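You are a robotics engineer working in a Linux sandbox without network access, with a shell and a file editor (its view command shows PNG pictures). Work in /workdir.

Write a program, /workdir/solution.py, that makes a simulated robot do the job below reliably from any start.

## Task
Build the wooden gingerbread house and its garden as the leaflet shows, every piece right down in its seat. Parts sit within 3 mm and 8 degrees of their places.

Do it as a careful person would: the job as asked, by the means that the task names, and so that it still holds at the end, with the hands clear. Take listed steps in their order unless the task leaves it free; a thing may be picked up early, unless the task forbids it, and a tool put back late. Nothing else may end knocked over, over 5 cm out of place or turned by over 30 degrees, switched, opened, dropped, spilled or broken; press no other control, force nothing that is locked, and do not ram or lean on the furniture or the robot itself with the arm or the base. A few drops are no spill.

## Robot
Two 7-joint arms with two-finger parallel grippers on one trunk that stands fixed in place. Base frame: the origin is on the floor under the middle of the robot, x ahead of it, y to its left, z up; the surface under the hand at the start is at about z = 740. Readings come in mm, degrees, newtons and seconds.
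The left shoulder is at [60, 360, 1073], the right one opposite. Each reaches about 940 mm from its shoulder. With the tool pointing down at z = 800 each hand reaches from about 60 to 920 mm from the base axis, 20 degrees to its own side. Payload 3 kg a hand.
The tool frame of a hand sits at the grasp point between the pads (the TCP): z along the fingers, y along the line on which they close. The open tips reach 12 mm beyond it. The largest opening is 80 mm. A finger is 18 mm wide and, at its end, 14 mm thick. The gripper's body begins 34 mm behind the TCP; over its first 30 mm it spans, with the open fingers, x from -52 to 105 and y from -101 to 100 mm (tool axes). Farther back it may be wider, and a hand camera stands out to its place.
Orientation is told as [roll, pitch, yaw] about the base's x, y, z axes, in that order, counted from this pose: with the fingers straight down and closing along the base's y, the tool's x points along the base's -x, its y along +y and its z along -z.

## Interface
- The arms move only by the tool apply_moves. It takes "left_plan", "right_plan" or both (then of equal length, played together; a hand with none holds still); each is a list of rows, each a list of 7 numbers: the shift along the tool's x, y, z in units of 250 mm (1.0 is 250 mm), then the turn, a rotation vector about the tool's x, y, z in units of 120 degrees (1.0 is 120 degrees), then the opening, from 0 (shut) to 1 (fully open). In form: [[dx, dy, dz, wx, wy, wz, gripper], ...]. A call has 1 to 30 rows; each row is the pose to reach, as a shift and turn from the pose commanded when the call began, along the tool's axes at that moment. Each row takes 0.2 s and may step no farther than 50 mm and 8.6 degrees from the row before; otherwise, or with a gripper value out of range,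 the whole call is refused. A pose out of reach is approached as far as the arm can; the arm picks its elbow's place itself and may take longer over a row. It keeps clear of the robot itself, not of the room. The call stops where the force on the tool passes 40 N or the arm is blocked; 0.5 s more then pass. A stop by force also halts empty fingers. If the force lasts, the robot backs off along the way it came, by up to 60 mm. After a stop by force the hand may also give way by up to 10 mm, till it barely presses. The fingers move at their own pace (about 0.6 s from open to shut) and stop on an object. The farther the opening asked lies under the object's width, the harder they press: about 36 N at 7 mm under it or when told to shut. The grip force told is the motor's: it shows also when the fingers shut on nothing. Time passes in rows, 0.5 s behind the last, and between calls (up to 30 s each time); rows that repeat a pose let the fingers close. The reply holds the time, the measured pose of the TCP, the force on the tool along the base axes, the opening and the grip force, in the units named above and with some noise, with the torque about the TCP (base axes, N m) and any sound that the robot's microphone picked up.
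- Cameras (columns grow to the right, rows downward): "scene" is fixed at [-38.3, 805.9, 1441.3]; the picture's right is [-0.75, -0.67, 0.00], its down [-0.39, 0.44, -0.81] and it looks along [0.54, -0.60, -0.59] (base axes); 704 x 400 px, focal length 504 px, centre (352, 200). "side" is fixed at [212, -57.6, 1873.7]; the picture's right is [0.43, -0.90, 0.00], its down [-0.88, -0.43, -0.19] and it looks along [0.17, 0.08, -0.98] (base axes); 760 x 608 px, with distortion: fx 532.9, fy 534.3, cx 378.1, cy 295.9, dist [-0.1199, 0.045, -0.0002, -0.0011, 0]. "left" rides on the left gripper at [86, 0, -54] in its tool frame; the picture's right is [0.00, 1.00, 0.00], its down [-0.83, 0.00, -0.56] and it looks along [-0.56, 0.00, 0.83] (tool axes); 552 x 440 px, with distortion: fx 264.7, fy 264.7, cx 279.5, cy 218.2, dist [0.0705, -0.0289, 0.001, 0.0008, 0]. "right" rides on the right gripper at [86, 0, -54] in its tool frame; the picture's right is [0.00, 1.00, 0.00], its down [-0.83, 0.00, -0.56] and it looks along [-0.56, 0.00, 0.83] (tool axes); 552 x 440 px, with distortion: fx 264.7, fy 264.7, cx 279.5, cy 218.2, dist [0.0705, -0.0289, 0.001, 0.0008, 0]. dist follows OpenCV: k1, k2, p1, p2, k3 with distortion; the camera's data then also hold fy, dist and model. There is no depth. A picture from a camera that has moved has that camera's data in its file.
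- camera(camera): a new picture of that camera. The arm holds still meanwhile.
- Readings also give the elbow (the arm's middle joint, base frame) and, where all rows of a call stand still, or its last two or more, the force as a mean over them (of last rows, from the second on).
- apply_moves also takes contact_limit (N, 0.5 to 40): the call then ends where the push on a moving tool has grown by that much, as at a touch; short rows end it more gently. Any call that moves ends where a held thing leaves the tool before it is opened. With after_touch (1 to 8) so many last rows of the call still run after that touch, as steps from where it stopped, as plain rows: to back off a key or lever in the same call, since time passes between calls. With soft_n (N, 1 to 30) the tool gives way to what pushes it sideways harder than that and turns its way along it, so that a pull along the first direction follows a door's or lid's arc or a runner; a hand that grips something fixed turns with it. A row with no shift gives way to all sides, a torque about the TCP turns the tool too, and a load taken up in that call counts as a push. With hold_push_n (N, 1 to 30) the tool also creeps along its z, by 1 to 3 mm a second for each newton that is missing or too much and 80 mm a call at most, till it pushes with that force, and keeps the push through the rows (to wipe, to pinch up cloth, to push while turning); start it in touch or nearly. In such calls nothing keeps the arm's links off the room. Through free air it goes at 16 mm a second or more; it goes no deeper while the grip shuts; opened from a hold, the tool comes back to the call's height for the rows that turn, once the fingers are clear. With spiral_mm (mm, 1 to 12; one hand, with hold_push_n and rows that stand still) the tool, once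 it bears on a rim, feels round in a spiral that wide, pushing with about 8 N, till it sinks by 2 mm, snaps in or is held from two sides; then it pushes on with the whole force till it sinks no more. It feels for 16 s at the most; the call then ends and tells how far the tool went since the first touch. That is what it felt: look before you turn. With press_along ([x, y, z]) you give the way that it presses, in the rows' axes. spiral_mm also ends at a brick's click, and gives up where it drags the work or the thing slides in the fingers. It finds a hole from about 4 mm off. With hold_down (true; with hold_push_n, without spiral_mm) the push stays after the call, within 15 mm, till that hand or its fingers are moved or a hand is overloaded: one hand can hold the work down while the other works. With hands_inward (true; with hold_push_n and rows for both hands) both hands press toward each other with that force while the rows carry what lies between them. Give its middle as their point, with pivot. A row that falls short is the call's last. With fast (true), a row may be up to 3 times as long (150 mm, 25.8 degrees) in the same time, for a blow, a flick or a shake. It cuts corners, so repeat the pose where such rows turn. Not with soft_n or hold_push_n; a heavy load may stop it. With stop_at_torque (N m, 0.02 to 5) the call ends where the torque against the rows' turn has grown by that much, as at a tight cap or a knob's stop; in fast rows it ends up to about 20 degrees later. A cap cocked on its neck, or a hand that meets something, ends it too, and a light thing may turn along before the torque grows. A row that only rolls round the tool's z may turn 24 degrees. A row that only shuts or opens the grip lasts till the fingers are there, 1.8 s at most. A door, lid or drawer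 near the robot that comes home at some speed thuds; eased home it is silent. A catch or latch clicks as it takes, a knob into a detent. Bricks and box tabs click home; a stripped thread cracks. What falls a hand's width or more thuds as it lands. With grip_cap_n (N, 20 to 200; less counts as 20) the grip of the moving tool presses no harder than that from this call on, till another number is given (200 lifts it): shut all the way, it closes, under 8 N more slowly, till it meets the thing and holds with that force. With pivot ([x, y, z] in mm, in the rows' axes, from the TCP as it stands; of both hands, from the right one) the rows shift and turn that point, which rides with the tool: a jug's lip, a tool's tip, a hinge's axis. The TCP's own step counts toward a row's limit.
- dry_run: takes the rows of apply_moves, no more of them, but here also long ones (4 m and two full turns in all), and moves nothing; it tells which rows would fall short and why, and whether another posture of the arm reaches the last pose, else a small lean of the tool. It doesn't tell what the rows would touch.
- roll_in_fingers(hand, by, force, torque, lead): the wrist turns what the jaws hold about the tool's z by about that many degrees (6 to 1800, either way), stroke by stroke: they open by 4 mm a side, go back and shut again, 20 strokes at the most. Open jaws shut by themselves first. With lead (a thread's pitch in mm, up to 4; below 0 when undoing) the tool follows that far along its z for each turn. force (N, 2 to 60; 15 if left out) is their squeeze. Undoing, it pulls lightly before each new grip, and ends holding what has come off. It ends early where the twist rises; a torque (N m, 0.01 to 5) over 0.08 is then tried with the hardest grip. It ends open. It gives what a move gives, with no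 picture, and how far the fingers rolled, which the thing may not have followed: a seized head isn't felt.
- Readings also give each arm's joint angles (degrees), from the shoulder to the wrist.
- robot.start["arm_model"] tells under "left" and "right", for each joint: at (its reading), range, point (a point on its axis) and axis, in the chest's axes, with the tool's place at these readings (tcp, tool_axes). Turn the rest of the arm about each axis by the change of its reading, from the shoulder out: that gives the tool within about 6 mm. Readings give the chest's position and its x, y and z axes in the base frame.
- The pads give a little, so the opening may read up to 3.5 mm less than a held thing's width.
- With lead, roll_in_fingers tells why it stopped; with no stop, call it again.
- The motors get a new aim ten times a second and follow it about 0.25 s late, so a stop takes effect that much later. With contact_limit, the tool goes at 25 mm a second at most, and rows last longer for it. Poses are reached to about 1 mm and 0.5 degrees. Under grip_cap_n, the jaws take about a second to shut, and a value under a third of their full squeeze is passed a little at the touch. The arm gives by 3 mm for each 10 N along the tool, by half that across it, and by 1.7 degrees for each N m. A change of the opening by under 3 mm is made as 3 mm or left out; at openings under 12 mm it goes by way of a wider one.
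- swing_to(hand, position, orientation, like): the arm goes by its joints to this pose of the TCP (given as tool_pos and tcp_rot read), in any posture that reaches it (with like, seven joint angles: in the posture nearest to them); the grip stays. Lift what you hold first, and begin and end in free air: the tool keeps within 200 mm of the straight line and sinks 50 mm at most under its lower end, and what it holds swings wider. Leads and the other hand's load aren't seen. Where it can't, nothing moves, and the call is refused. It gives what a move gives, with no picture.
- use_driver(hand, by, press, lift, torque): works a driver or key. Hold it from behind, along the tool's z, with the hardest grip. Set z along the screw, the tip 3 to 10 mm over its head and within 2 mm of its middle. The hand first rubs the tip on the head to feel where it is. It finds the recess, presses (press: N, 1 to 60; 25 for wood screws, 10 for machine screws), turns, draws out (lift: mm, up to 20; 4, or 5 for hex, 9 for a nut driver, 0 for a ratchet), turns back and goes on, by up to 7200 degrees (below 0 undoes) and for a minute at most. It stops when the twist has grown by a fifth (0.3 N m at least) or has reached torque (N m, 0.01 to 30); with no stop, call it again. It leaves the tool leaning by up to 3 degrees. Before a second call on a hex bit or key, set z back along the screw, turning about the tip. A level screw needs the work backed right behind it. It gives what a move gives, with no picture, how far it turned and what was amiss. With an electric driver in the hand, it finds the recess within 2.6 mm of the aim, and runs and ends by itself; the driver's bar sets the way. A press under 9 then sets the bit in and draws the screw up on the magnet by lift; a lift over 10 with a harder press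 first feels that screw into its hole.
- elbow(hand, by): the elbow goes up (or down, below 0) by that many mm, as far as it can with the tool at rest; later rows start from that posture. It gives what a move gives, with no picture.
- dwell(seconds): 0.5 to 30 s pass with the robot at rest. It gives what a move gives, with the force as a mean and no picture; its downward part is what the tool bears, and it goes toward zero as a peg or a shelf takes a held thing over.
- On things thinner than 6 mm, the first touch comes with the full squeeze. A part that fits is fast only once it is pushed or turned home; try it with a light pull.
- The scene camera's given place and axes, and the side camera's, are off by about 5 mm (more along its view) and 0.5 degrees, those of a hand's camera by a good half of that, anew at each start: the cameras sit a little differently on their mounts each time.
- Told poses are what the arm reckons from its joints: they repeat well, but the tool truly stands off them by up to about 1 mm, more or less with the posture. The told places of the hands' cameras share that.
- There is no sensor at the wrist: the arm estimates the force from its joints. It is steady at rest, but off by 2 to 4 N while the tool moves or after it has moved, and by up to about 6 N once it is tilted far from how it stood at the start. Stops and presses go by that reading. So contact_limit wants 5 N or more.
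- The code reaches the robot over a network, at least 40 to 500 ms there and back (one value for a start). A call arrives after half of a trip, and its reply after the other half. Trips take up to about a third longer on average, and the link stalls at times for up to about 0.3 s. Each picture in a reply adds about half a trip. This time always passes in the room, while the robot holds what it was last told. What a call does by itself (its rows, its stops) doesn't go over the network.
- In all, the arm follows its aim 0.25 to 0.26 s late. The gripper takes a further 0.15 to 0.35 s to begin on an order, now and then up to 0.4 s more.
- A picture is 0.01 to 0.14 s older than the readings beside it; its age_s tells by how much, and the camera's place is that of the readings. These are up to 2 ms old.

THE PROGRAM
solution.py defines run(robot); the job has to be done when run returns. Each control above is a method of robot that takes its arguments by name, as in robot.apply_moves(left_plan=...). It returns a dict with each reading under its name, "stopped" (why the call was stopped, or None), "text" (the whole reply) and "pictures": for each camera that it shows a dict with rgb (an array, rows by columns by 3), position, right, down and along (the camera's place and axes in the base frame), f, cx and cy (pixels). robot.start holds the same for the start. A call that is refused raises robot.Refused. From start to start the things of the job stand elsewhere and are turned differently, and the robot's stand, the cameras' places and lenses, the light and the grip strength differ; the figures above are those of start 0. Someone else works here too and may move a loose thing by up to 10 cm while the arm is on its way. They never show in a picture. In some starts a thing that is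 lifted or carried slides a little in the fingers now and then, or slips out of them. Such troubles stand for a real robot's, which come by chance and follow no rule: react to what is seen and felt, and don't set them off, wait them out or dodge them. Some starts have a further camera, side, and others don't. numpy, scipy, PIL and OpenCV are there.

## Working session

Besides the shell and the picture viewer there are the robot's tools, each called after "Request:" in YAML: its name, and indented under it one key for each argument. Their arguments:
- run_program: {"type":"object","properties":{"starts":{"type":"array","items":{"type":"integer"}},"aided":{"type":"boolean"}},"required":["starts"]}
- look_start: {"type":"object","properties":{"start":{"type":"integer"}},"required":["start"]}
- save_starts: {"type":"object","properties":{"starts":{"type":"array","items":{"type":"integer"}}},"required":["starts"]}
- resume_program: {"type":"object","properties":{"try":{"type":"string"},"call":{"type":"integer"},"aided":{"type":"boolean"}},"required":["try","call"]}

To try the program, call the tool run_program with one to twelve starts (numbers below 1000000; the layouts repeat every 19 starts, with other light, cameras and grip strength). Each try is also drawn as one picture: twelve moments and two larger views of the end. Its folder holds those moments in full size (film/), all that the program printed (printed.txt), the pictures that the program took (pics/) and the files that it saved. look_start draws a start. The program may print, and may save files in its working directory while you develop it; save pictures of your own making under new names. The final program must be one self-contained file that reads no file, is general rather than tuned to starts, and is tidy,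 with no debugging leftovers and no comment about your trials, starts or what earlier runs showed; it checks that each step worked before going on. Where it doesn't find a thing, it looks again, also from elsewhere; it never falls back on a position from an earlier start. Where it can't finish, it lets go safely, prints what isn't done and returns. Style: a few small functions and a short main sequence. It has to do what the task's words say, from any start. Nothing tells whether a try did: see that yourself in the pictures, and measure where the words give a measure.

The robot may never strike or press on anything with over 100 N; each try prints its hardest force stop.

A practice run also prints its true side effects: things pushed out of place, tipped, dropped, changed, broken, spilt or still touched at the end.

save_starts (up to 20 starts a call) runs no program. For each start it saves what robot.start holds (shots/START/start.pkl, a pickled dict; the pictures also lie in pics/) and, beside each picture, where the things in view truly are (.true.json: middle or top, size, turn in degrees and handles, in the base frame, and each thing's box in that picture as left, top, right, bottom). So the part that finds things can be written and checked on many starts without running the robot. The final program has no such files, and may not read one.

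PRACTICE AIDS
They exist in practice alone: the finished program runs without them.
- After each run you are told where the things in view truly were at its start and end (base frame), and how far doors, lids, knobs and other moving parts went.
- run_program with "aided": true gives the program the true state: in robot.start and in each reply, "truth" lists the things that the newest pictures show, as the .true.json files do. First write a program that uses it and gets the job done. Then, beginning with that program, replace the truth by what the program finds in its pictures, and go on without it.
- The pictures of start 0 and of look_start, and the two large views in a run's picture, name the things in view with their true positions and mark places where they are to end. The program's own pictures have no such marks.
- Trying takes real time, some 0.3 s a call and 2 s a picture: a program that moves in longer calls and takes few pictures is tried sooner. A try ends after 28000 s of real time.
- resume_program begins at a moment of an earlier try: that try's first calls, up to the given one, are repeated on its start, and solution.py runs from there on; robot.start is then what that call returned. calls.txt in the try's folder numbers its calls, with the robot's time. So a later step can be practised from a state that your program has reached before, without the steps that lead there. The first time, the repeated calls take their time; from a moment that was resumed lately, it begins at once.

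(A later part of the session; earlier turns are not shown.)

```bash
cd /workdir/dev; ls; wc -l p*.py d_debug.py; cat build.sh
```

```text
ba0.py
bench.py
br.sh
brief.py
build.sh
cal0.pkl
cal0.py
cal1.pkl
cal2.pkl
d_debug.py
dbg.py
lg.sh
lib0.py
meas.py
mkbench.py
mont.py
old1
old2
old3
ov2.py
ovs.py
p1_geo.py
p2_models.py
p3_vision.py
p4_arm.py
p5_plan.py
p6_site.py
p7_task.py
seg.sh
t1.py
t10.py
t11.py
t12.py
t13.py
t14.py
t15.py
t16.py
t17.py
t18.py
t19.py
t2.py
t20.py
t21.py
t22.py
t23.py
t24.py
t25.py
t26.py
t27.py
t28.py
t29.py
t3.py
t30.py
t31.py
t32.py
t33.py
t34.py
t35.py
t36.py
t37.py
t38.py
t39.py
t4.py
t40.py
t41.py
t42.py
t43.py
t44.py
t45.py
t46.py
t47.py
t48.py
t49.py
t5.py
t50.py
t51.py
t52.py
t53.py
t6.py
t7.py
t8.py
t9.py
tri.py
x_cal.py
x_reach.py
   219 p1_geo.py
   151 p2_models.py
   347 p3_vision.py
   163 p4_arm.py
   428 p5_plan.py
   346 p6_site.py
   364 p7_task.py
    72 d_debug.py
  2090 total
#!/bin/bash
# ./build.sh -> debug build; ./build.sh final -> tidy build
cd /workdir/dev
if [ "$1" = final ]; then cat p[1-9]_*.py | grep -v '#D$' > ../solution.py; else cat p[1-9]_*.py d_debug.py > ../solution.py; fi
if [ "$1" = resume ]; then echo "RESUME = '$(base64 -w0 ../runs/$2/state$(printf %04d $3).pkl)'" >> ../solution.py; fi
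python -c "import ast;ast.parse(open('../solution.py').read())"; wc -l ../solution.py
```

```bash
cd /workdir/dev; cat p1_geo.py p2_models.py
```

```text
"""Builds the wooden gingerbread house and its garden in the leaflet's order.

Lengths are in mm and angles in degrees; poses are 4 x 4 matrices in the base frame unless named otherwise.
"""
import collections
import contextlib
import copy
import dataclasses
import functools
import itertools

import cv2
import numpy as np
from scipy.ndimage import maximum_filter1d
from scipy.spatial import ConvexHull
from scipy.spatial.transform import Rotation

X, Y, Z = np.eye(3)
RANDOM = np.random.default_rng(0)


class Trouble(Exception):
    """A step did not work out."""


class Slip(Trouble):
    """A held part is no longer in the fingers."""


# ---------------------------------------------------------------- poses and solids

def pose(position=(0, 0, 0), rotation=None):
    result = np.eye(4)
    result[:3, 3] = position
    if rotation is not None:
        result[:3, :3] = rotation
    return result


def shift(x=0.0, y=0.0, z=0.0):
    return pose((x, y, z))


def turn(axis, degrees):
    return pose(rotation=cv2.Rodrigues(np.radians(degrees) * np.asarray(axis, float))[0])


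def inverse(frame):
    return pose(-frame[:3, :3].T @ frame[:3, 3], frame[:3, :3].T)


def apply(frame, points):
    return points @ frame[:3, :3].T + frame[:3, 3]


def twist(frame):
    """The shift and the rotation vector of a pose."""
    return np.r_[frame[:3, 3], Rotation.from_matrix(frame[:3, :3]).as_rotvec(degrees=True)]


def untwist(six):
    return shift(*six[:3]) @ turn(six[3:], 1)


def unit(vectors):
    return vectors / (np.linalg.norm(vectors, axis=-1, keepdims=True) + 1e-12)


def dot(a, b):
    return np.einsum('...i,...i->...', a, b)


def box(xs, ys, zs):
    return np.array(list(itertools.product(*[(-s, s) if np.isscalar(s) else s for s in (xs, ys, zs)])), float)


def slab(outline, half=3.0):
    """A plate with this outline in x and z."""
    return np.array([(x, y, z) for x, z in outline for y in (-half, half)], float)


def circle(x, y, radius, corners=24):
    angles = np.arange(corners) * 2 * np.pi / corners
    return np.c_[x + radius * np.cos(angles), y + radius * np.sin(angles)]


def rectangle(x, y, half_x, half_y):
    return np.array([(-1, -1), (1, -1), (1, 1), (-1, 1)]) * (half_x, half_y) + (x, y)


def lathe(profile):
    return np.array([(*point, z) for radius, z in profile for point in circle(0, 0, radius)])


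def dome(radius, foot, top):
    return lathe([(radius, foot)] + [(radius * np.cos(a), top - radius + radius * np.sin(a))
                                     for a in np.radians([0, 18, 36, 54, 72, 86])])


def peg(half_x, half_y, length, chamfer=1.0):
    return np.r_[box(half_x, half_y, (chamfer - length, 0)), box(half_x - chamfer, half_y - chamfer, (-length, 0))]


class Solids:
    """A union of convex bodies, each given by its corners."""

    def __init__(self, bodies):
        self.hulls = [ConvexHull(corners) for corners in bodies]
        planes = [np.unique(hull.equations.round(5) + 0.0, axis=0) for hull in self.hulls]
        self.planes = np.concatenate(planes)
        self.first = np.cumsum([0] + [len(p) for p in planes[:-1]])
        self.corners = np.concatenate([hull.points[hull.vertices] for hull in self.hulls])
        self.middle = (self.corners.min(0) + self.corners.max(0)) / 2
        self.radius = np.linalg.norm(self.corners - self.middle, axis=1).max()

    def distances(self, points):
        """Each point's distance from each body, below zero inside."""
        return np.maximum.reduceat(points @ self.planes[:, :3].T + self.planes[:, 3], self.first, axis=1)

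    def entry(self, eye, points, margin=-0.15):
        """After what share of the way from the eye to each point these bodies, grown by the margin, are met; else 1."""
        rays = points - eye
        share = np.clip(dot(self.middle - eye, rays) / dot(rays, rays), 0, 1)
        near = np.linalg.norm(eye + rays * share[:, None] - self.middle, axis=1) < self.radius + 3
        rate = rays[near] @ self.planes[:, :3].T + 1e-9
        cross = -(self.planes[:, :3] @ eye + self.planes[:, 3] - margin) / rate
        enter = np.maximum.reduceat(np.where(rate < 0, cross, 0), self.first, axis=1)
        leave = np.minimum.reduceat(np.where(rate > 0, cross, 1), self.first, axis=1)
        result = np.ones(len(points))
        result[near] = np.where(enter < leave, enter, 1).min(1, initial=1)
        return result


class Shape(Solids):
    """Coloured bodies and the marks on them, with points spread over their faces and edges.

    A mark is (frame, outline, sign): an anticlockwise outline in that frame's x-y plane, with
    sign 1 where its inside is the lighter and -1 where it is the darker.
    """

    def __init__(self, bodies, marks=(), step=2.0):
        super().__init__([corners for _, corners in bodies])
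        self.step = step
        faces = [self._face_points(k, colour) for k, (colour, _) in enumerate(bodies)]
        self.points, self.normals, self.colours = map(np.concatenate, zip(*faces))
        edges = [self._edge_points(k) for k in range(len(bodies))] + [self._mark_points(*mark) for mark in marks]
        self.edges, self.tangents, self.left, self.right, self.signs = map(np.concatenate, zip(*edges))
        self.steps, self.colour = np.full(len(self.edges), step), np.bincount(self.colours).argmax()
        self.cloud = np.r_[self.corners, self.edges[self.signs == 0], self.points]
        self.cloud = self.cloud[np.unique(np.round(self.cloud / 3), axis=0, return_index=True)[1]]

    def resting(self, down):
        """The pose in which the shape rests on the plane z = 0 with about this side down."""
        centre = np.average([hull.points.mean(0) for hull in self.hulls], 0, [hull.volume for hull in self.hulls])
        planes = ConvexHull(self.corners).equations
        depths = -(planes[:, :3] @ centre + planes[:, 3])
        face = np.argmax(planes[:, :3] @ down / depths)
        rotation = Rotation.align_vectors([-Z], [planes[face, :3]])[0].as_matrix()
        return pose(depths[face] * Z - rotation @ centre, rotation)

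    def marks_near(self, point, radius):
        """This shape with no edges but those of the marks round that point."""
        result, keep = copy.copy(self), (self.signs != 0) & (np.linalg.norm(self.edges - point, axis=1) < radius)
        for name in ('edges', 'tangents', 'left', 'right', 'signs', 'steps'):
            setattr(result, name, getattr(self, name)[keep])
        return result

    def _others(self, k, points):
        return np.delete(self.distances(points), k, axis=1).min(1, initial=9)

    def _face_points(self, k, colour):
        hull = self.hulls[k]
        triangles = hull.points[hull.simplices]
        areas = np.linalg.norm(np.cross(triangles[:, 1] - triangles[:, 0], triangles[:, 2] - triangles[:, 0]), axis=1)
        faces = RANDOM.choice(len(areas), int(hull.area / (2 * self.step) ** 2) + 1, p=areas / areas.sum())
        points = np.einsum('nk,nki->ni', RANDOM.dirichlet([1, 1, 1], len(faces)), triangles[faces])
        normals = hull.equations[faces, :3]
        keep = self._others(k, points + 0.1 * normals) > 0
        return points[keep], normals[keep], np.full(keep.sum(), colour)

    def _along(self, a, b):
        count = max(1, round(np.linalg.norm(b - a) / self.step))
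        return [(a + (b - a) * (i + 0.5) / count, unit(b - a)) for i in range(count)]

    def _edge_points(self, k):
        hull, rows = self.hulls[k], []
        for face, (corners, neighbours) in enumerate(zip(hull.simplices, hull.neighbors)):
            for opposite, other in enumerate(neighbours):
                left, right = hull.equations[[face, other], :3]
                if other > face and left @ right < 0.9999:
                    rows += [(*sample, left, right) for sample in self._along(*hull.points[np.delete(corners, opposite)])]
        points, tangents, left, right = map(np.array, zip(*rows))
        keep = self._others(k, points) > -0.05
        for face, other in ((left, right), (right, left)):
            beyond = points + 0.3 * unit(other - face * dot(face, other)[:, None])
            keep &= (self._others(k, beyond - 0.1 * face) > 0) | (self._others(k, beyond + 0.1 * face) < 0)
        return points[keep], tangents[keep], left[keep], right[keep], np.zeros(keep.sum())

    def _mark_points(self, frame, outline, sign):
        corners = apply(frame, np.c_[outline, np.zeros(len(outline))])
        rows = [sample for a, b in zip(corners, np.roll(corners, -1, 0)) for sample in self._along(a, b)]
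        points, tangents = map(np.array, zip(*rows))
        normals = np.tile(frame[:3, 2], (len(points), 1))
        return points, tangents, normals, normals, np.full(len(points), float(sign))


class Assembly(Shape):
    """Shapes that move as one, each given with its pose in the whole."""

    def __init__(self, members):
        Solids.__init__(self, [apply(frame, hull.points) for shape, frame in members for hull in shape.hulls])
        self.colour = members[0][0].colour
        for names, carry in ((('points', 'edges', 'cloud'), apply),
                             (('normals', 'tangents', 'left', 'right'), lambda frame, rows: rows @ frame[:3, :3].T),
                             (('colours', 'signs', 'steps'), lambda frame, rows: rows)):
            for name in names:
                setattr(self, name, np.concatenate([carry(frame, getattr(shape, name)) for shape, frame in members]))


# ---------------------------------------------------------------- the kit

TABLE_Z = 740.0
DECK = 18.0                     # thickness of the base board, the tray and the rack
SLOPE = 35.0                    # of the roof
WHITE, WOOD, BROWN, ICED, RED, PINK, GREEN, BLACK = range(8)
CHROMAS = np.array([(0.2, -0.21, 0.1), (0.36, -0.46, 0.1), (0.6, -0.62, 0.16), (0.44, -0.32, 0.17),
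                    (1.1, -0.27, 0.32), (0.7, 0.0, 0.3), (-0.55, -0.55, 0.32)])    # log r/g, log b/g against the table; spread
HALF_TURNS = [turn(Z, a) for a in (0, 180)]
QUARTER_TURNS = [turn(Z, a) for a in (0, 90, 180, 270)]
FACES = [turn(Z, a) @ shift(y=-3) @ turn(X, 90) for a in (0, 180)]


def mirrored(corners):
    return [corners, corners * (-1, 1, 1)]


def post_shape():
    column = np.r_[box((3.4, 10), (3.4, 10), (0, 68.5)), box((4.9, 10), (4.9, 10), (0, 70))]
    return Shape([(WHITE, box(5, 5, (0, 70))), (WHITE, peg(6, 6, 12))]
                 + [(WHITE, apply(quarter, column)) for quarter in QUARTER_TURNS])


def wall_shape():
    plate = slab([(-37.5, 0), (37.5, 0), (39.5, 2), (39.5, 86), (-39.5, 86), (-39.5, 2)])
    dots = [circle(x, z, 2.4, 8) for x in np.arange(-4, 5) * 7.0 for z in (7.5, 77)]
    return Shape([(BROWN, plate)], [(face, mark, 1) for face in FACES for mark in dots + [rectangle(0, 45, 19.8, 17.4)]])


def gable_shape():
    bodies = [slab([(-47.5, 0), (47.5, 0), (49.5, 2), (49.5, 72), (-49.5, 72), (-49.5, 2)]), box(7.4, 3, (72, 119.3))]
    bodies += mirrored(slab([(7.4, 72), (86.6, 72), (7.4, 127.5)]))
    bodies += mirrored(slab([(77.6, 72), (90, 72), (90, 81.2), (83.1, 86), (77.6, 78.3)]))
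    dots = [circle(side * (14.1 + 7.05 * k), 117.5 - 4.93 * k, 2.4, 8) for k in range(9) for side in (-1, 1)]
    dots += [circle(0, 84.5, 12.2), circle(-30, 30, 4, 12), circle(30, 30, 4, 12)]
    return Shape([(BROWN, body) for body in bodies], [(face, mark, 1) for face in FACES for mark in dots])


def beam_shape():
    keel = np.r_[box(7, 41.5, (-3, 0)), box(7, 39.5, (-6, 0))]
    return Shape([(WHITE, box(7, 60, (0, 20))), (WHITE, keel)], [(shift(z=20), rectangle(0, 0, 3.85, 3.85), -1)])


def roof_shape():
    keel = np.r_[box(30, 41.5, (-3, 0)), box(30, 39.5, (-6, 0))]
    rings = [(shift(z=6), circle(x, y, radius, 16), sign) for x in np.arange(-31.5, 32, 21) for y in range(-50, 51, 20)
             for radius, sign in ((9.5, 1), (8.1, -1))]
    return Shape([(ICED, box(42, 60, (0, 6))), (ICED, keel), (RED, dome(9, 6, 26))], rings, 2.5)


def chimney_shape():
    cap = np.array([(*point, z) for x, y in rectangle(0, 0, 10, 10) for radius, z in ((1.2, 28), (2, 29.2), (2, 33.8), (1.2, 35))
                    for point in circle(x, y, radius, 8)])
    return Shape([(RED, box(10, 10, (0.5, 28.5))), (WHITE, cap), (WHITE, peg(3.5, 3.5, 11.5) + 0.5 * Z)], step=1.5)


def lollipop_shape():
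    disc = apply(shift(z=63) @ turn(X, 90), lathe([(17, -5), (17, 5)]))
    return Shape([(PINK, disc), (WHITE, box(3.5, 3.5, (0, 47))), (WHITE, peg(3.5, 3.5, 12))], step=1.5)


def gumdrop_shape():
    body = lathe([(9, 0.45), (9, 11.8), (8.2, 14.6), (7, 17), (4.7, 18.9), (2.2, 20.2)])
    return Shape([(GREEN, body), (WOOD, lathe([(2.6, -12), (4.05, -11.55), (4.05, 0.45)]))], step=1.5)


def fence_shape():
    pickets = [slab([(x - 5.5, 16), (x + 5.5, 16), (x + 5.5, 28), (x, 34), (x - 5.5, 28)]) for x in (-22.5, -7.5, 7.5, 22.5)]
    return Shape([(RED, body) for body in [box(28, 3, (0, 16)), peg(20, 3, 12)] + pickets], step=1.5)


def deck_shape(colour, outline, holes):
    plate = np.array([(*point, z) for point in outline for z in (-DECK, 0)])
    return Shape([(colour, plate)], [(pose(), hole, -1) for hole in holes], 3.0)


HOLES = {'post': rectangle(0, 0, 6.35, 6.35), 'lollipop': rectangle(0, 0, 3.85, 3.85),
         'chimney': rectangle(0, 0, 3.85, 3.85), 'gumdrop': circle(0, 0, 4.35, 12), 'fence': rectangle(0, 0, 20.35, 3.35),
         'wall': rectangle(0, 0, 39.85, 3.35), 'gable': rectangle(0, 0, 49.85, 3.35)}
ROOF_SEAT = shift(7.4, 0, 127.5) @ turn(Y, SLOPE) @ shift(x=43.2)
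SEATS = {      # on the base board, in the leaflet's order; the garden lies toward -y
    'post': [shift(x, y) for y in (80, -10) for x in (-55, 55)],
    'wall': [shift(x, 35) @ turn(Z, 90) for x in (-55, 55)],
    'gable': [shift(0, y) for y in (80, -10)],
    'beam': [shift(0, 35, 119.3)],
    'roof': [shift(0, 35) @ half @ ROOF_SEAT for half in HALF_TURNS],
    'chimney': [shift(0, 35, 139.3)],
    'lollipop': [shift(x, -45) for x in (-106, 106)],
    'gumdrop': [shift(x, y) for y in (-47, -83) for x in (-27, 27)],
    'fence': [shift(x, -87) for x in (-88, 88)]}
TRAY_SEATS = {'post': [shift(x, 35) for x in (-90, -30, 30, 90)], 'lollipop': [shift(x, 105) for x in (-50, 50)],
              'fence': [shift(x, -35) for x in (-75, 75)], 'chimney': [shift(0, -35)],
              'gumdrop': [shift(x, -105) for x in (-90, -30, 30, 90)]}
RACK_SEATS = {'wall': [shift(0, y, -13) for y in (-75, -25)], 'gable': [shift(0, y, -13) for y in (25, 75)]}


def holes(seats, kinds):
    return [HOLES[kind] + seat[:2, 3] for kind in kinds for seat in seats[kind]]


def board_shape():
    outline = np.concatenate([circle(x, y, 12) for x, y in rectangle(0, 0, 118, 93)])
    return deck_shape(WHITE, outline, holes(SEATS, ('post', 'lollipop', 'gumdrop', 'fence')))


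def leaflet_shape():
    return Shape([(WHITE, apply(turn(X, 60), box(210, (0, 297), (-1, 0)))), (WHITE, box(210, (4, 190), (0, 2)))], step=6.0)


SHAPES = {'post': post_shape(), 'wall': wall_shape(), 'gable': gable_shape(), 'beam': beam_shape(), 'roof': roof_shape(),
          'chimney': chimney_shape(), 'lollipop': lollipop_shape(), 'gumdrop': gumdrop_shape(), 'fence': fence_shape(),
          'board': board_shape(), 'leaflet': leaflet_shape(),
          'tray': deck_shape(WOOD, rectangle(0, 0, 120, 135), holes(TRAY_SEATS, TRAY_SEATS)),
          'rack': deck_shape(WOOD, rectangle(0, 0, 62.5, 100), holes(RACK_SEATS, RACK_SEATS))}
STOCK = {'board': [], 'tray': [(kind, seat) for kind in ('post', 'lollipop', 'fence') for seat in TRAY_SEATS[kind]],
         'rack': [(kind, seat) for kind in RACK_SEATS for seat in RACK_SEATS[kind]]}      # what each deck holds at first
FIXTURES = ('tray', 'rack', 'board', 'leaflet')
SYMMETRIES = {**dict.fromkeys(SEATS, HALF_TURNS), 'post': QUARTER_TURNS, 'chimney': QUARTER_TURNS,
              'gumdrop': [turn(Z, a) for a in range(0, 360, 10)]}
DOWN_SIDES = {**dict.fromkeys(('wall', 'gable', 'lollipop', 'fence'), [Y]),
              **dict.fromkeys(('post', 'beam', 'chimney'), [-Z, X, Z]),
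              'gumdrop': [-Z, X], 'roof': [-Z, Z + 0.5 * X, Z + 0.35 * Y]}
RESTS = {**{kind: np.array([SHAPES[kind].resting(side) for side in sides]) for kind, sides in DOWN_SIDES.items()},
         **dict.fromkeys(STOCK, shift(z=DECK)[None]), 'leaflet': pose()[None]}


# ---------------------------------------------------------------- the hand

OPEN = 80.0
DOWN = turn(Y, 180)             # the tool frame with the fingers straight down
MOUNT = shift(86, 0, -54) @ turn(Y, -34.2) @ turn(Z, 90)        # the hand's camera in the tool frame, as told
FINGER = Shape([(BLACK, box(9.3, (0, 14), (-7, 12))),
                (BLACK, np.r_[box(9.5, (8, 14), (-7, 0)), box(11, (12, 26), (-36, -22))])])
PALM = Shape([(BLACK, body) for body in (
    np.r_[box(22, 101, (-40, -34)), box(32, 104, (-112, -70))], box((-53, -28), 17, (-84, -43)), box(35, 92, (-152, -100)),
    slab([(73, -60), (92, -46), (110, -70), (90, -86)], 15), slab([(28, -86), (80, -68), (84, -78), (30, -99)], 7),
    lathe([(46, -100), (46, -295)]))], step=4.0)
WRIST = Solids([lathe([(42, -50), (55, -35), (55, 45)])[::2],      # z runs along the wrist's hinge, x toward the elbow
                np.r_[lathe([(55, 40), (55, 105), (42, 132)])[::2], apply(turn(Y, 90), lathe([(57, 250)]))[::2]]])
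PALM_FACE = Solids([box(22, 101, (-40, -34))])
PADS = Shape([(BLACK, apply(half, box(8.8, (39.8, 49), (-4.8, 9.9)))) for half in HALF_TURNS], step=1.0)       # when open


def finger_frames(width):
    return [half @ shift(y=width / 2) for half in HALF_TURNS]


def hand_bodies(width):
    return [(PALM, pose())] + [(FINGER, frame) for frame in finger_frames(width)]
```

```bash
cd /workdir/dev; cat p3_vision.py p4_arm.py
```

```text
# ---------------------------------------------------------------- pictures

def chroma(rgb):
    logs = np.log(rgb.astype(np.float32) + 12)
    return logs[..., ::2] - logs[..., 1:2]


class View:
    """A picture of a hand's camera, with the pose and the opening of that hand."""

    def __init__(self, picture, hand):
        self.hand, self.width = hand, hand.width
        self.image = cv2.GaussianBlur(picture['rgb'].astype(np.float32), (0, 0), 0.7)
        self.size = np.array(self.image.shape[1::-1])
        self.focal = np.array([picture['f'], picture['fy']], np.float32)
        self.centre = np.array([picture['cx'], picture['cy']], np.float32) - 0.5
        self.distortion = np.array(picture['dist'], np.float32)
        axes = Rotation.from_matrix(np.c_[picture['right'], picture['down'], picture['along']]).as_matrix()
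        self.tool = hand.offset @ pose(picture['position'], axes) @ inverse(MOUNT)

    @property
    def camera(self):
        return self.tool @ self.hand.mount

    def colours(self):
        """For each pixel and colour, 100 for a match down to -100 for none."""
        tints = chroma(self.image) - self.hand.tint.astype(np.float32)
        offs = [np.linalg.norm(tints - row[:2], axis=2) / row[2] for row in CHROMAS.astype(np.float32)]
        return np.dstack([(200 / (1 + off ** 4) - 100).astype(np.int8) for off in [*offs, self.image.max(2) / 80]])

    def grain(self):
        """For each pixel, a complex number with twice the angle of its gradient, and a size of 1 at a clear edge."""
        slopes = cv2.Sobel(self.image, -1, 1, 0, scale=1 / 8) + 1j * cv2.Sobel(self.image, -1, 0, 1, scale=1 / 8)
        grain = (slopes ** 2).sum(2) / ((np.abs(slopes) ** 2).sum(2) + 40)
        return cv2.GaussianBlur(grain.real, (0, 0), 1) + 1j * cv2.GaussianBlur(grain.imag, (0, 0), 1)

    def project(self, points):
        """Pixels of points in the camera's frame."""
        depth = np.maximum(points[..., 2], 1e-3)
        x, y = np.clip(points[..., 0] / depth, -1.6, 1.6), np.clip(points[..., 1] / depth, -1.6, 1.6)
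        k1, k2, p1, p2, k3 = self.distortion
        r2 = x * x + y * y
        radial = 1 + r2 * (k1 + r2 * (k2 + r2 * k3))
        bent = np.stack([x * radial + 2 * p1 * x * y + p2 * (r2 + 2 * x * x),
                         y * radial + 2 * p2 * x * y + p1 * (r2 + 2 * y * y)], -1)
        return (bent * self.focal + self.centre).astype(np.float32)

    def rays(self, pixels):
        """The directions in the base frame that the pixels look along, each 1 mm deep."""
        flat = cv2.undistortPoints(((pixels - self.centre) / self.focal)[:, None], np.eye(3), self.distortion)[:, 0]
        return np.c_[flat, np.ones(len(flat))] @ self.camera[:3, :3].T

    def meet(self, pixels, height):
        """The points at this height that the pixels show."""
        rays, eye = self.rays(pixels), self.camera[:3, 3]
        return eye + rays * ((height - eye[2]) / np.minimum(rays[:, 2], -1e-3))[:, None]

    def framed(self, pixels, border=4):
        return ((pixels > border) & (pixels < self.size - 1 - border)).all(-1)

    def entries(self, points, others, fingers=True):
        """For each of the other things and the hand's parts, how far along the way to each point it is met."""
        hand = [(FINGER, self.tool @ frame) for frame in finger_frames(self.width)] + [(PALM_FACE, self.tool)]
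        shares = [np.ones(len(points))]
        for solids, frame, margin in [(*o, -0.15) for o in others] + [(*o, 0.7) for o in hand * fingers]:
            shares.append(solids.entry((inverse(frame) @ self.camera)[:3, 3], apply(inverse(frame), points), margin))
        return np.array(shares)

    def shows(self, points, others=(), fingers=True):
        """Tells which points lie in the picture, clear of the hand and of other things."""
        seen = self.framed(self.project(apply(inverse(self.camera), points)))
        seen[seen] = self.entries(points[seen], others, fingers).min(0) >= 1
        return seen


class Evidence:
    """A view together with what the known things hide in it and what they account for."""

    def __init__(self, view, others=(), fingers=True):
        self.view = view
        grid = np.stack(np.meshgrid(*[np.arange(1.5, size + 2, 4) for size in view.size]), -1)
        shares = view.entries(view.camera[:3, 3] + 2000 * view.rays(grid.reshape(-1, 2)), others, fingers)
        self.depth = 2000 * shares.min(0).reshape(grid.shape[:2])
        nearest = shares.argmin(0).reshape(grid.shape[:2])
        self.colour = np.array([-1] + [shape.colour for shape, _ in others] + [-1] * 3)[nearest]
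        self.printed = np.isin(nearest, [k for k, (shape, _) in enumerate(others, 1) if shape is SHAPES['leaflet']])
        known = np.kron(self.printed, np.ones((4, 4), np.uint8))[:view.size[1], :view.size[0]].copy()
        for shape, frame in others:
            at, seen, _ = self.sample(apply(inverse(view.camera) @ frame, shape.edges[facing_edges(shape, frame, view)]))
            known[at[0][seen], at[1][seen]] = 1
        self.known_edges = cv2.dilate(known, np.ones((5, 5)))
        fresh = view.grain * (1 - np.float32(0.85) * self.known_edges)
        real, imaginary = (cv2.GaussianBlur(half, (0, 0), 4)[2::4, 2::4] for half in (fresh.real, fresh.imag))
        self.haze = (real + 1j * imaginary) / (np.hypot(real, imaginary) + 0.15)

    def sample(self, points):
        """The rows and columns of points in the camera's frame, whether they show, and whether a thing hides them."""
        pixels = self.view.project(points)
        column, row = np.moveaxis(np.clip(pixels + 0.5, 0, self.view.size - 1).astype(int), -1, 0)
        depth = self.depth[row // 4, column // 4]
        framed, clear = self.view.framed(pixels), points[..., 2] < depth + 6
        return (row, column), framed & clear, framed & ~clear & (depth > 110)

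    def colour_match(self, at, colours):
        match = self.view.colours[(*at, colours)] / np.float32(100)
        coarse = at[0] // 4, at[1] // 4
        return np.where((self.colour[coarse] == colours) | self.printed[coarse], np.minimum(match, 0.3), match)

    def grain(self, at, rough):
        if rough:
            return self.haze[at[0] // 4, at[1] // 4]
        return self.view.grain[at] * (1 - np.float32(0.7) * self.known_edges[at])

    def edge_spots(self, colour, count):
        """Pixels at random on unexplained edges of this colour, and for each another one along the edge."""
        tinted = cv2.dilate(np.uint8(self.view.colours[..., colour] > 0), np.ones((3, 3))) > 0
        rows, columns = np.nonzero(tinted & (np.abs(self.view.grain) > 0.35) & (self.known_edges == 0))
        spots = np.c_[columns, rows][self.depth[rows // 4, columns // 4] > 110]
        spots = np.r_[spots, [self.view.size // 2]]
        _, cells, crowds = np.unique(spots // 48 @ (1, 99), return_inverse=True, return_counts=True)
        spots = RANDOM.choice(spots, count, p=crowds[cells] ** -0.5 / (crowds ** 0.5).sum())
        along = 1j * np.sqrt(self.view.grain[spots[:, 1], spots[:, 0]]) * RANDOM.choice([-3, 3], count)
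        return spots, spots + np.c_[along.real, along.imag]


# ---------------------------------------------------------------- fitting shapes to edges

def facing_edges(shape, frame, view):
    """Numbers of the shape's edge points that are turned toward the camera or lie on the outline."""
    rays = unit(shape.edges - (inverse(frame) @ view.camera)[:3, 3])
    left, right = dot(shape.left, rays), dot(shape.right, rays)
    sharp = (dot(shape.left, shape.right) < 0.85) | (shape.signs != 0)
    facing = np.minimum(left, right) < np.where(shape.signs != 0, -0.25, 0)
    return np.flatnonzero(np.where(sharp, facing & (np.abs(dot(shape.tangents, rays)) < 0.97), left * right < 0))


def visible_edges(shape, frame, view, others=()):
    index = facing_edges(shape, frame, view)
    return index[view.shows(apply(frame, shape.edges[index]), [(shape, frame), *others], shape is not PADS)]


def match_edges(shape, frame, view, index, reach):
    """Looks across each edge point for the picture's edge, up to reach pixels away.

    Gives the points and their cross directions in the shape's frame, the mm to a pixel,
    the offsets found in pixels and a weight for each.
    """
    to_camera = inverse(view.camera) @ frame
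    points, sums = shape.edges[index], shape.left[index] + shape.right[index]
    rays = unit(points - inverse(to_camera)[:3, 3])
    smooth = (dot(shape.left, shape.right)[index] >= 0.85) & (shape.signs[index] == 0)
    across = unit(np.where(smooth[:, None], sums - rays * dot(sums, rays)[:, None], np.cross(rays, shape.tangents[index])))
    seen = apply(to_camera, points)
    pixels = view.project(seen)
    stride = view.project(seen + 0.2 * across @ to_camera[:3, :3].T) - pixels
    scale = 0.2 / (np.linalg.norm(stride, axis=1) + 1e-9)
    offsets = np.arange(-reach - 1, reach + 1.1, 0.5, dtype=np.float32)
    maps = pixels[:, None] + unit(stride)[:, None] * offsets[:, None]
    profile = cv2.remap(view.image, maps.astype(np.float32), None, cv2.INTER_CUBIC, borderMode=cv2.BORDER_REPLICATE)
    change = profile[:, 2:] - profile[:, :-2]
    slope = np.linalg.norm(change, axis=2)
    before, peak, after = slope[:, :-2], slope[:, 1:-1], slope[:, 2:]
    allowed = (peak >= before) & (peak > after) & (shape.signs[index, None] * change[:, 1:-1].sum(2) <= 0)
    strength = peak ** 2 / (peak ** 2 + 8.0 ** 2) * allowed
    strongest = np.argmax(strength * peak ** 0.25 * np.exp(-(offsets[2:-2] / reach) ** 2), axis=1)
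    at = np.arange(len(strongest)), strongest
    fraction = (after[at] - before[at]) / (2 * (2 * peak[at] - before[at] - after[at]) + 1e-6)
    return points, across, scale, offsets[2:-2][strongest] + 0.5 * np.clip(fraction, -1, 1), strength[at]


def edge_equations(shape, frame, view, index, reach):
    """Weighted linear equations for the twist, in the shape's frame, that lays its edges on the picture's."""
    points, across, scale, offsets, strength = match_edges(shape, frame, view, index, reach)
    noise = 0.3 + 0.25 * reach
    weight = np.sqrt(strength / (1 + (offsets / (0.35 * reach)) ** 2) ** 2 * np.minimum(1, shape.steps[index] / scale / 3)) / noise
    rows = np.c_[across, np.radians(np.cross(points, across))] / scale[:, None]
    return rows * weight[:, None], offsets * weight, strength * (np.abs(offsets) < 1.2)


def adjoint(frame):
    """Turns a twist told in this frame into the same twist told in the outer one."""
    rotation = frame[:3, :3]
    return np.block([[rotation, np.radians(np.cross(frame[:3, 3], rotation.T).T)], [np.zeros((3, 3)), rotation]])


def fit(shape, guess, views, spread, axes=None, others=(), reaches=(6, 6, 4, 3, 2, 1.5, 1.5, 1.5), start=None):
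    """Fits a shape's pose to the edges in the views.

    The pose may differ from the guess by about spread: three shifts and three turns, told in the frame
    axes. Gives the pose and the share of the shape's edges that were found.
    """
    axes = pose(apply(guess, shape.middle)) if axes is None else axes
    six = np.zeros(6) if start is None else twist(inverse(axes) @ start @ inverse(guess) @ axes)
    for turn_number, reach in enumerate(reaches):
        frame = axes @ untwist(six) @ inverse(axes) @ guess
        if turn_number % 3 == 0:
            indices = [visible_edges(shape, frame, view, others) for view in views]
        parts = [edge_equations(shape, frame, view, index, reach) for view, index in zip(views, indices) if len(index) > 3]
        if not parts:
            return guess, 0.0
        rows, values, found = map(np.concatenate, zip(*parts))
        rows = rows @ adjoint(inverse(frame) @ axes @ shift(*six[:3]))
        prior = 1 / np.square(spread)
        six = six + np.linalg.solve(rows.T @ rows + np.diag(prior), rows.T @ values - prior * six)
    return axes @ untwist(six) @ inverse(axes) @ guess, found.sum() / (len(found) + 8)


def best(results):
    """Of results that each hold a pose and its score, the one with the highest score."""
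    return max(results, key=lambda result: result[1])


# ---------------------------------------------------------------- searching for shapes

def jittered(frames, pivot, spread, count):
    """Copies of the poses, each shifted and turned at random about that point of it."""
    frames = np.repeat(frames, count, axis=0)
    six = RANDOM.normal(size=(len(frames), 6)) * spread * (np.arange(len(frames)) % count > 0)[:, None]
    pivots = frames[:, :3, :3] @ pivot + frames[:, :3, 3]
    frames[:, :3, :3] = Rotation.from_rotvec(six[:, 3:], degrees=True).as_matrix() @ frames[:, :3, :3]
    frames[:, :3, 3] = pivots + six[:, :3] - frames[:, :3, :3] @ pivot
    return frames


def likeness(shape, frames, evidence, detail=90, rough=False):
    """How well the shape's colours and edges match the evidence, at each of many poses: 2.5 at best."""
    if len(frames) * detail > 60000:
        return np.concatenate([likeness(shape, half, evidence, detail, rough) for half in np.array_split(frames, 2)])
    faces = np.linspace(0, len(shape.points) - 1, detail).astype(int)
    edges = np.linspace(0, len(shape.edges) - 1, 2 * detail).astype(int)
    sharp = (dot(shape.left, shape.right)[edges] < 0.85) | (shape.signs[edges] != 0)
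    sums = np.zeros((4, len(frames)))
    for shown in evidence:
        view = shown.view
        local = (inverse(view.camera) @ frames).astype(np.float32)
        near = view.framed(view.project(local[:, :3, :3] @ shape.middle + local[:, :3, 3]), -shape.radius / 2)
        rotations, origins = local[near, :3, :3].transpose(0, 2, 1), local[near, None, :3, 3]

        def turned(vectors):
            return vectors.astype(np.float32) @ rotations

        points = turned(shape.points[faces]) + origins
        at, seen, hidden = shown.sample(points)
        weight = np.maximum(-dot(points, turned(shape.normals[faces])) / np.abs(points[..., 2] + 1e-3), 0)
        sums[:2, near] += dot(weight, seen * shown.colour_match(at, shape.colours[faces])), dot(weight, seen + 0.6 * hidden)
        points, tangents = turned(shape.edges[edges]) + origins, turned(shape.tangents[edges])
        at, seen, hidden = shown.sample(points)
        left, right = dot(points, turned(shape.left[edges])) < 0, dot(points, turned(shape.right[edges])) < 0
        weight = np.where(left != right, 1, 0.5 * (sharp & left))
        along = tangents[..., :2] * points[..., 2:] - points[..., :2] * tangents[..., 2:]
        doubled = (along[..., 0] - 1j * along[..., 1]) ** 2
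        match = -(shown.grain(at, rough) * doubled).real / (np.abs(doubled) + 1e-6)
        sums[2:, near] += dot(weight, seen * match), dot(weight, seen + 0.6 * hidden)
    return sums[0] / (sums[1] + detail / 16) + 1.5 * sums[2] / (sums[3] + detail / 9)


def climb(shape, frames, evidence, spread, keep=40, rounds=6):
    """Improves the likeliest of many poses by ever smaller random steps; gives them best first."""
    frames = frames[np.argsort(-likeness(shape, frames, evidence, 14, spread[0] > 3))[:40 * keep]]
    frames = frames[np.argsort(-likeness(shape, frames, evidence, 45, spread[0] > 3))]
    cells = np.c_[(frames[:, :3, :3] @ shape.middle + frames[:, :3, 3]) / (4 * spread[0]), 3 * frames[:, 2, 2]]
    frames = frames[np.sort(np.unique(np.c_[cells.round(), np.arange(len(frames)) % 2], axis=0, return_index=True)[1])[:keep]]
    for scale in np.geomspace(1, 0.1, rounds):
        brood = jittered(frames, shape.middle, scale * np.asarray(spread), 16)
        scores = likeness(shape, brood, evidence, 60, scale * spread[0] > 2).reshape(-1, 16)
        order = np.argsort(-scores.max(1))[:max(8, int(keep * (0.2 + scale)))]
        frames = brood[16 * order + scores.argmax(1)[order]]
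    return frames


def placed(rotations, points, where):
    """Poses with these rotations that bring the points to where they are seen."""
    frames = np.tile(pose(), (len(rotations), 1, 1))
    frames[:, :3, :3], frames[:, :3, 3] = rotations, where - dot(rotations, points[:, None])
    return frames


def resting_guesses(shape, rest, shown, count):
    """Poses at random in which the shape, resting as told, lays one of its level edges on an edge of its colour."""
    picks = RANDOM.choice(np.flatnonzero(np.abs(shape.tangents @ rest[2, :3]) < 0.2), count)
    points, tangents = apply(rest, shape.edges[picks]), shape.tangents[picks] @ rest[:3, :3].T
    here, ahead = (shown.view.meet(pixels, points[:, 2]) for pixels in shown.edge_spots(shape.colour, count))
    yaws = np.arctan2(*(ahead - here).T[1::-1]) - np.arctan2(tangents[:, 1], tangents[:, 0])
    return placed(Rotation.from_rotvec(yaws[:, None] * Z).as_matrix(), points, here) @ rest


def tumbled_guesses(shape, shown, count):
    """Poses at random in which the shape, turned anyhow, lays one of its edges on an edge of its colour."""
    picks = RANDOM.choice(np.flatnonzero(shape.signs == 0), count)
    spots, ahead = shown.edge_spots(shape.colour, count)
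    normals = unit(np.cross(shown.view.rays(spots), shown.view.rays(ahead)))
    rotations = Rotation.from_quat(RANDOM.normal(size=(count, 4)))
    tangents = rotations.apply(shape.tangents[picks])
    aligned = Rotation.from_rotvec(unit(np.cross(normals, tangents)) * np.arcsin(dot(normals, tangents))[:, None])
    rotations = (aligned * rotations).as_matrix()
    levels = TABLE_Z + np.where(RANDOM.random(count) < 0.2, RANDOM.uniform(0, 140, count), RANDOM.choice([0, DECK], count))
    heights = levels + dot(rotations[:, 2], shape.edges[picks]) - (rotations[:, 2] @ shape.corners.T).min(1)
    return placed(rotations, shape.edges[picks], shown.view.meet(spots, heights))


def calibrate(hand, views, shape, guess):
    """Refines where the hand's camera sits, from the pads and from a deck seen from many sides; gives the deck's pose."""
    spread = np.r_[[5, 5, 5, 0.5, 0.5, 0.5], [9, 9, 1, 0.03, 0.03, 3], [0.3, 0.3, 0.3, 0.03, 0.03, 0.03] * len(views)]
    errors, mount = np.zeros(len(spread)), hand.mount
    for reach in (8, 6, 4, 3, 2, 1.5, 1.5, 1.5):
        matrix, vector, sixes = np.diag(spread ** -2.0), -errors / spread ** 2, errors.reshape(-1, 6)
        for k, view in enumerate(map(copy.copy, views), 2):
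            view.tool = view.tool @ untwist(sixes[k])
            for target, frame in ((shape, guess @ untwist(sixes[1])), (PADS, view.tool)):
                index = visible_edges(target, frame, view)
                if len(index) > 10:
                    rows, values, _ = edge_equations(target, frame, view, index, reach)
                    full = np.zeros((len(rows), len(sixes), 6))
                    full[:, 0] = -rows @ adjoint(inverse(frame) @ view.tool)
                    if target is shape:
                        full[:, 1], full[:, k] = rows, full[:, 0]
                    full, weight = full.reshape(len(rows), -1), 1 if target is shape else 2 / len(views)
                    matrix, vector = matrix + weight * full.T @ full, vector + weight * full.T @ values
        errors = errors + np.linalg.solve(matrix, vector)
        hand.mount = untwist(errors[:6]) @ mount
    return guess @ untwist(errors[6:12])


def find_pads(hand, views):
    """Finds roughly where the hand's camera sits, from the pads of the open fingers; also the table's tint."""
    tints = np.concatenate([chroma(view.image[:280:4, ::4]).reshape(-1, 2) for view in views])
    blueness = tints[:, 1] - tints[:, 0]
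    hand.tint = np.median(tints[blueness > np.percentile(blueness, 92) - 0.12], axis=0)
    view = copy.copy(views[0])
    view.image = np.mean([other.image for other in views], axis=0)
    guesses = jittered(view.tool[None], np.zeros(3), [5, 5, 5, 0, 0, 0], 3000)
    frames = climb(PADS, guesses, [Evidence(view, fingers=False)], [1.5, 1.5, 1.5, 0, 0, 0], 20)
    hand.mount = inverse(frames[0]) @ view.camera


def table_bounds(views):
    """The least and the greatest x and y at which the views show the table's top."""
    points = []
    for view in views:
        plain = np.linalg.norm(chroma(view.image[::4, ::4]) - view.hand.tint, axis=2) < 0.07
        pixels = 4 * np.argwhere(cv2.erode(plain.astype(np.uint8), np.ones((3, 3))))[:, ::-1]
        points += [view.meet(pixels, TABLE_Z)[:, :2]] if len(pixels) else []
    return np.percentile(np.concatenate(points), [0.2, 99.8], axis=0)


# ---------------------------------------------------------------- the arms

class Chain:
    """The joints of an arm, for telling beforehand what it can reach."""

    def __init__(self, model, chest):
        self.at, self.limits = np.array(model['at']), np.array(model['range'])
        self.points, self.axes = apply(chest, np.array(model['point'])), unit(np.array(model['axis']) @ chest[:3, :3].T)
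        self.tool = chest @ pose(model['tcp'], Rotation.from_matrix(np.transpose(model['tool_axes'])).as_matrix())
        back, inward = -self.axes[0, 2] * self.axes[4], self.axes[0, 2] * self.axes[5]
        self.forearm = pose(self.points[5], Rotation.align_vectors([back, inward], [X, Z])[0].as_matrix())
        self.limits[3, 0] = 30          # beyond this the elbow turns over

    def forward(self, joints):
        """The tool's poses at many sets of joint angles, and their Jacobians."""
        frames, lines = np.tile(pose(), (len(joints), 1, 1)), []
        for point, axis, angles in zip(self.points, self.axes, (joints - self.at).T):
            lines.append((frames[:, :3, :3] @ point + frames[:, :3, 3], frames[:, :3, :3] @ axis))
            step = np.tile(pose(), (len(joints), 1, 1))
            step[:, :3, :3] = Rotation.from_rotvec(angles[:, None] * axis, degrees=True).as_matrix()
            step[:, :3, 3] = point - step[:, :3, :3] @ point
            frames = frames @ step
        frames = frames @ self.tool
        return frames, np.stack([np.c_[np.radians(np.cross(axis, frames[:, :3, 3] - point)), 4 * axis]
                                 for point, axis in lines], axis=2)

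    def wrist(self, tool, joints):
        """The pose of the forearm's end with the tool at this pose."""
        for k in (6, 5):
            tool = tool @ inverse(self.tool) @ shift(*self.points[k]) @ turn(self.axes[k], self.at[k] - joints[k]) \
                @ shift(*-self.points[k]) @ self.tool
        return tool @ inverse(self.tool) @ self.forearm

    def solve(self, targets):
        """Joint angles for many poses, and how many degrees each set keeps from the limits (below 0: out of reach)."""
        joints, margins = self._descend(targets, 0)
        tight = np.flatnonzero(margins < 10)
        if len(tight):
            others, room = self._descend(targets[tight], 55)
            better = room > margins[tight] + 3
            joints[tight[better]], margins[tight[better]] = others[better], room[better]
        return joints, margins

    def _descend(self, targets, swing):
        """Solves with the elbow up and swung out by about that angle."""
        bearing = np.degrees(np.arctan2(*(targets[:, :2, 3] - self.points[0, :2]).T[::-1]))
        yaw = np.degrees(np.arctan2(-targets[:, 0, 1], targets[:, 1, 1]))
        easy = np.tile([0.7 * swing, 25 + 0.3 * swing, -swing, 100, 0.4 * swing, 55, 0], (len(targets), 1))
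        easy[:, 0] += self.axes[0, 2] * bearing
        easy[:, 6] = (-self.axes[0, 2] * (yaw - bearing) + 225) % 360 - 225
        joints = easy.copy()
        for pull in np.r_[np.full(18, 0.2), np.zeros(8)]:
            frames, jacobians = self.forward(joints)
            turns = Rotation.from_matrix(targets[:, :3, :3] @ frames[:, :3, :3].transpose(0, 2, 1)).as_rotvec(degrees=True)
            errors = np.c_[targets[:, :3, 3] - frames[:, :3, 3], 4 * turns]
            roomy = np.clip(joints, self.limits[:, 0] + 25, self.limits[:, 1] - 25)
            drift = pull * ((easy - joints) * [0, 0, 0.6, 0, 0.2, 0, 0] + 3 * (roomy - joints))
            rest = errors - dot(jacobians, drift[:, None])
            gains = np.linalg.solve(jacobians @ jacobians.transpose(0, 2, 1) + 0.2 * np.eye(6), rest[..., None])
            joints = np.clip(joints + np.clip(drift + (gains * jacobians).sum(1), -12, 12), *self.limits.T)
        margins = np.minimum(joints - self.limits[:, 0], self.limits[:, 1] - joints).min(1)
        return joints, np.where(np.linalg.norm(errors, axis=1) < 1, margins, -1)


def interpolated(poses, step):
    """Poses along these, at most step mm and 7.5 degrees apart, without the first."""
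    result = []
    for start, end in zip(poses, poses[1:]):
        six = twist(inverse(start) @ end)
        count = int(max(np.linalg.norm(six[:3]) / step, np.linalg.norm(six[3:]) / 7.5)) + 1
        result += [start @ untwist(six * (k + 1) / count) for k in range(count)]
    return result


class Hand:
    """One arm with its gripper and its camera."""

    def __init__(self, robot, side):
        self.robot, self.side, self.sign = robot, side, 1 if side == 'left' else -1
        chest = pose(robot.start['chest position'], np.transpose(robot.start['chest axes']))
        self.chain = Chain(robot.start['arm_model'][side], chest)
        self.mount, self.tint, self.offset, self.bias = MOUNT, np.zeros(2), pose(), pose()
        self.opening, self.load, self.grip = OPEN, None, None
        self.hold = None                # the load's pose in the hand since it last moved there
        self.read(robot.start)

    def read(self, reply, step=None):
        """Takes in the readings after a call that was to make this step; tells whether it ran to its end.

        Rows count from the commanded pose, about which the readings scatter; so that pose is tracked by a running mean.
        """
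        rotation = Rotation.from_euler('xyz', reply[self.side + '_tcp_rot'], degrees=True).as_matrix()
        self.reading = pose(reply[self.side + '_tool_pos'], rotation) @ DOWN
        self.width, self.joints = reply[self.side + '_width'], np.array(reply[self.side + '_joint angles'])
        miss = twist(inverse(self.reading) @ self.commanded @ step) if step is not None else np.full(6, 9)
        self.stopped = reply['stopped'] or 'the arm leant on something' * ('leant on' in reply['text'])
        ended = not self.stopped and np.abs(miss).max() < 4
        doubt = self.gain + 0.08 + (np.linalg.norm(twist(step) * (1, 1, 1, 4, 4, 4)) / 150) ** 2 if ended else 1e6
        self.gain, self.commanded = doubt / (doubt + 1), self.reading @ untwist(miss / (doubt + 1))
        if self.load and (self.width < 2 or 'left the tool' in self.stopped):
            raise Slip(f'the {self.load.kind} slipped out of the fingers')
        return ended

    @property
    def frame(self):
        return self.offset @ self.reading @ self.bias

    @property
    def aim(self):
        return self.offset @ self.commanded @ self.bias

    @property
    def bodies(self):
        return [(shape, self.frame @ frame) for shape, frame in hand_bodies(self.width)]

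    def look(self):
        view = View(self.robot.camera(camera=self.side)['pictures'][self.side], self)
        self.bias = inverse(self.offset @ self.reading) @ view.tool
        return view

    def plan(self, poses):
        rows = [np.zeros(6)]
        for target in poses:
            row = twist(inverse(self.aim) @ target)
            row[3:] = min(row[3:], row[3:] - 360 * unit(row[3:]), key=lambda turns: np.linalg.norm(turns - rows[-1][3:]))
            rows.append(row)
        return {self.side + '_plan': [[*map(float, row / (250, 250, 250, 120, 120, 120)), self.opening / OPEN] for row in rows[1:]]}

    def reaches(self, poses):
        try:
            return 'fall short' not in self.robot.dry_run(**self.plan(poses))['text']
        except self.robot.Refused:
            return False

    def move(self, *poses, step=40, **options):
        """Goes through the poses; tells whether nothing stopped it."""
        poses = interpolated([self.aim, *poses], step)
        return all(self.read(self.robot.apply_moves(**self.plan(rows), **options), inverse(self.aim) @ rows[-1])
                   for rows in [poses[k:k + 22] for k in range(0, len(poses), 22)])

    def slide(self, vector, step, limit):
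        """Shifts the hand, till the force on it grows by the limit; tells whether it went all the way."""
        return self.move(shift(*vector) @ self.aim, step=step, contact_limit=limit)

    def press(self, direction, **options):
        """Presses steadily in this direction for a second, or for as long as a spiral search takes."""
        self.read(self.robot.apply_moves(**self.plan([self.aim] * 5), hold_push_n=10,
                                         press_along=(direction @ self.frame[:3, :3]).tolist(), **options))

    def set_opening(self, opening):
        self.opening = min(opening, OPEN)
        self.move(self.aim, self.aim)

    def relax(self):
        """Brings the arm back to its easy posture, with the hand where it is."""
        easy = self.chain.solve(self.frame[None])[0][0]
        if np.abs(self.joints - easy).max() > 25:
            angles = Rotation.from_matrix((self.reading @ DOWN)[:3, :3]).as_euler('xyz', degrees=True)
            with contextlib.suppress(self.robot.Refused):
                self.read(self.robot.swing_to(hand=self.side, position=self.reading[:3, 3].tolist(),
                                              orientation=angles.tolist(), like=easy.tolist()))
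```

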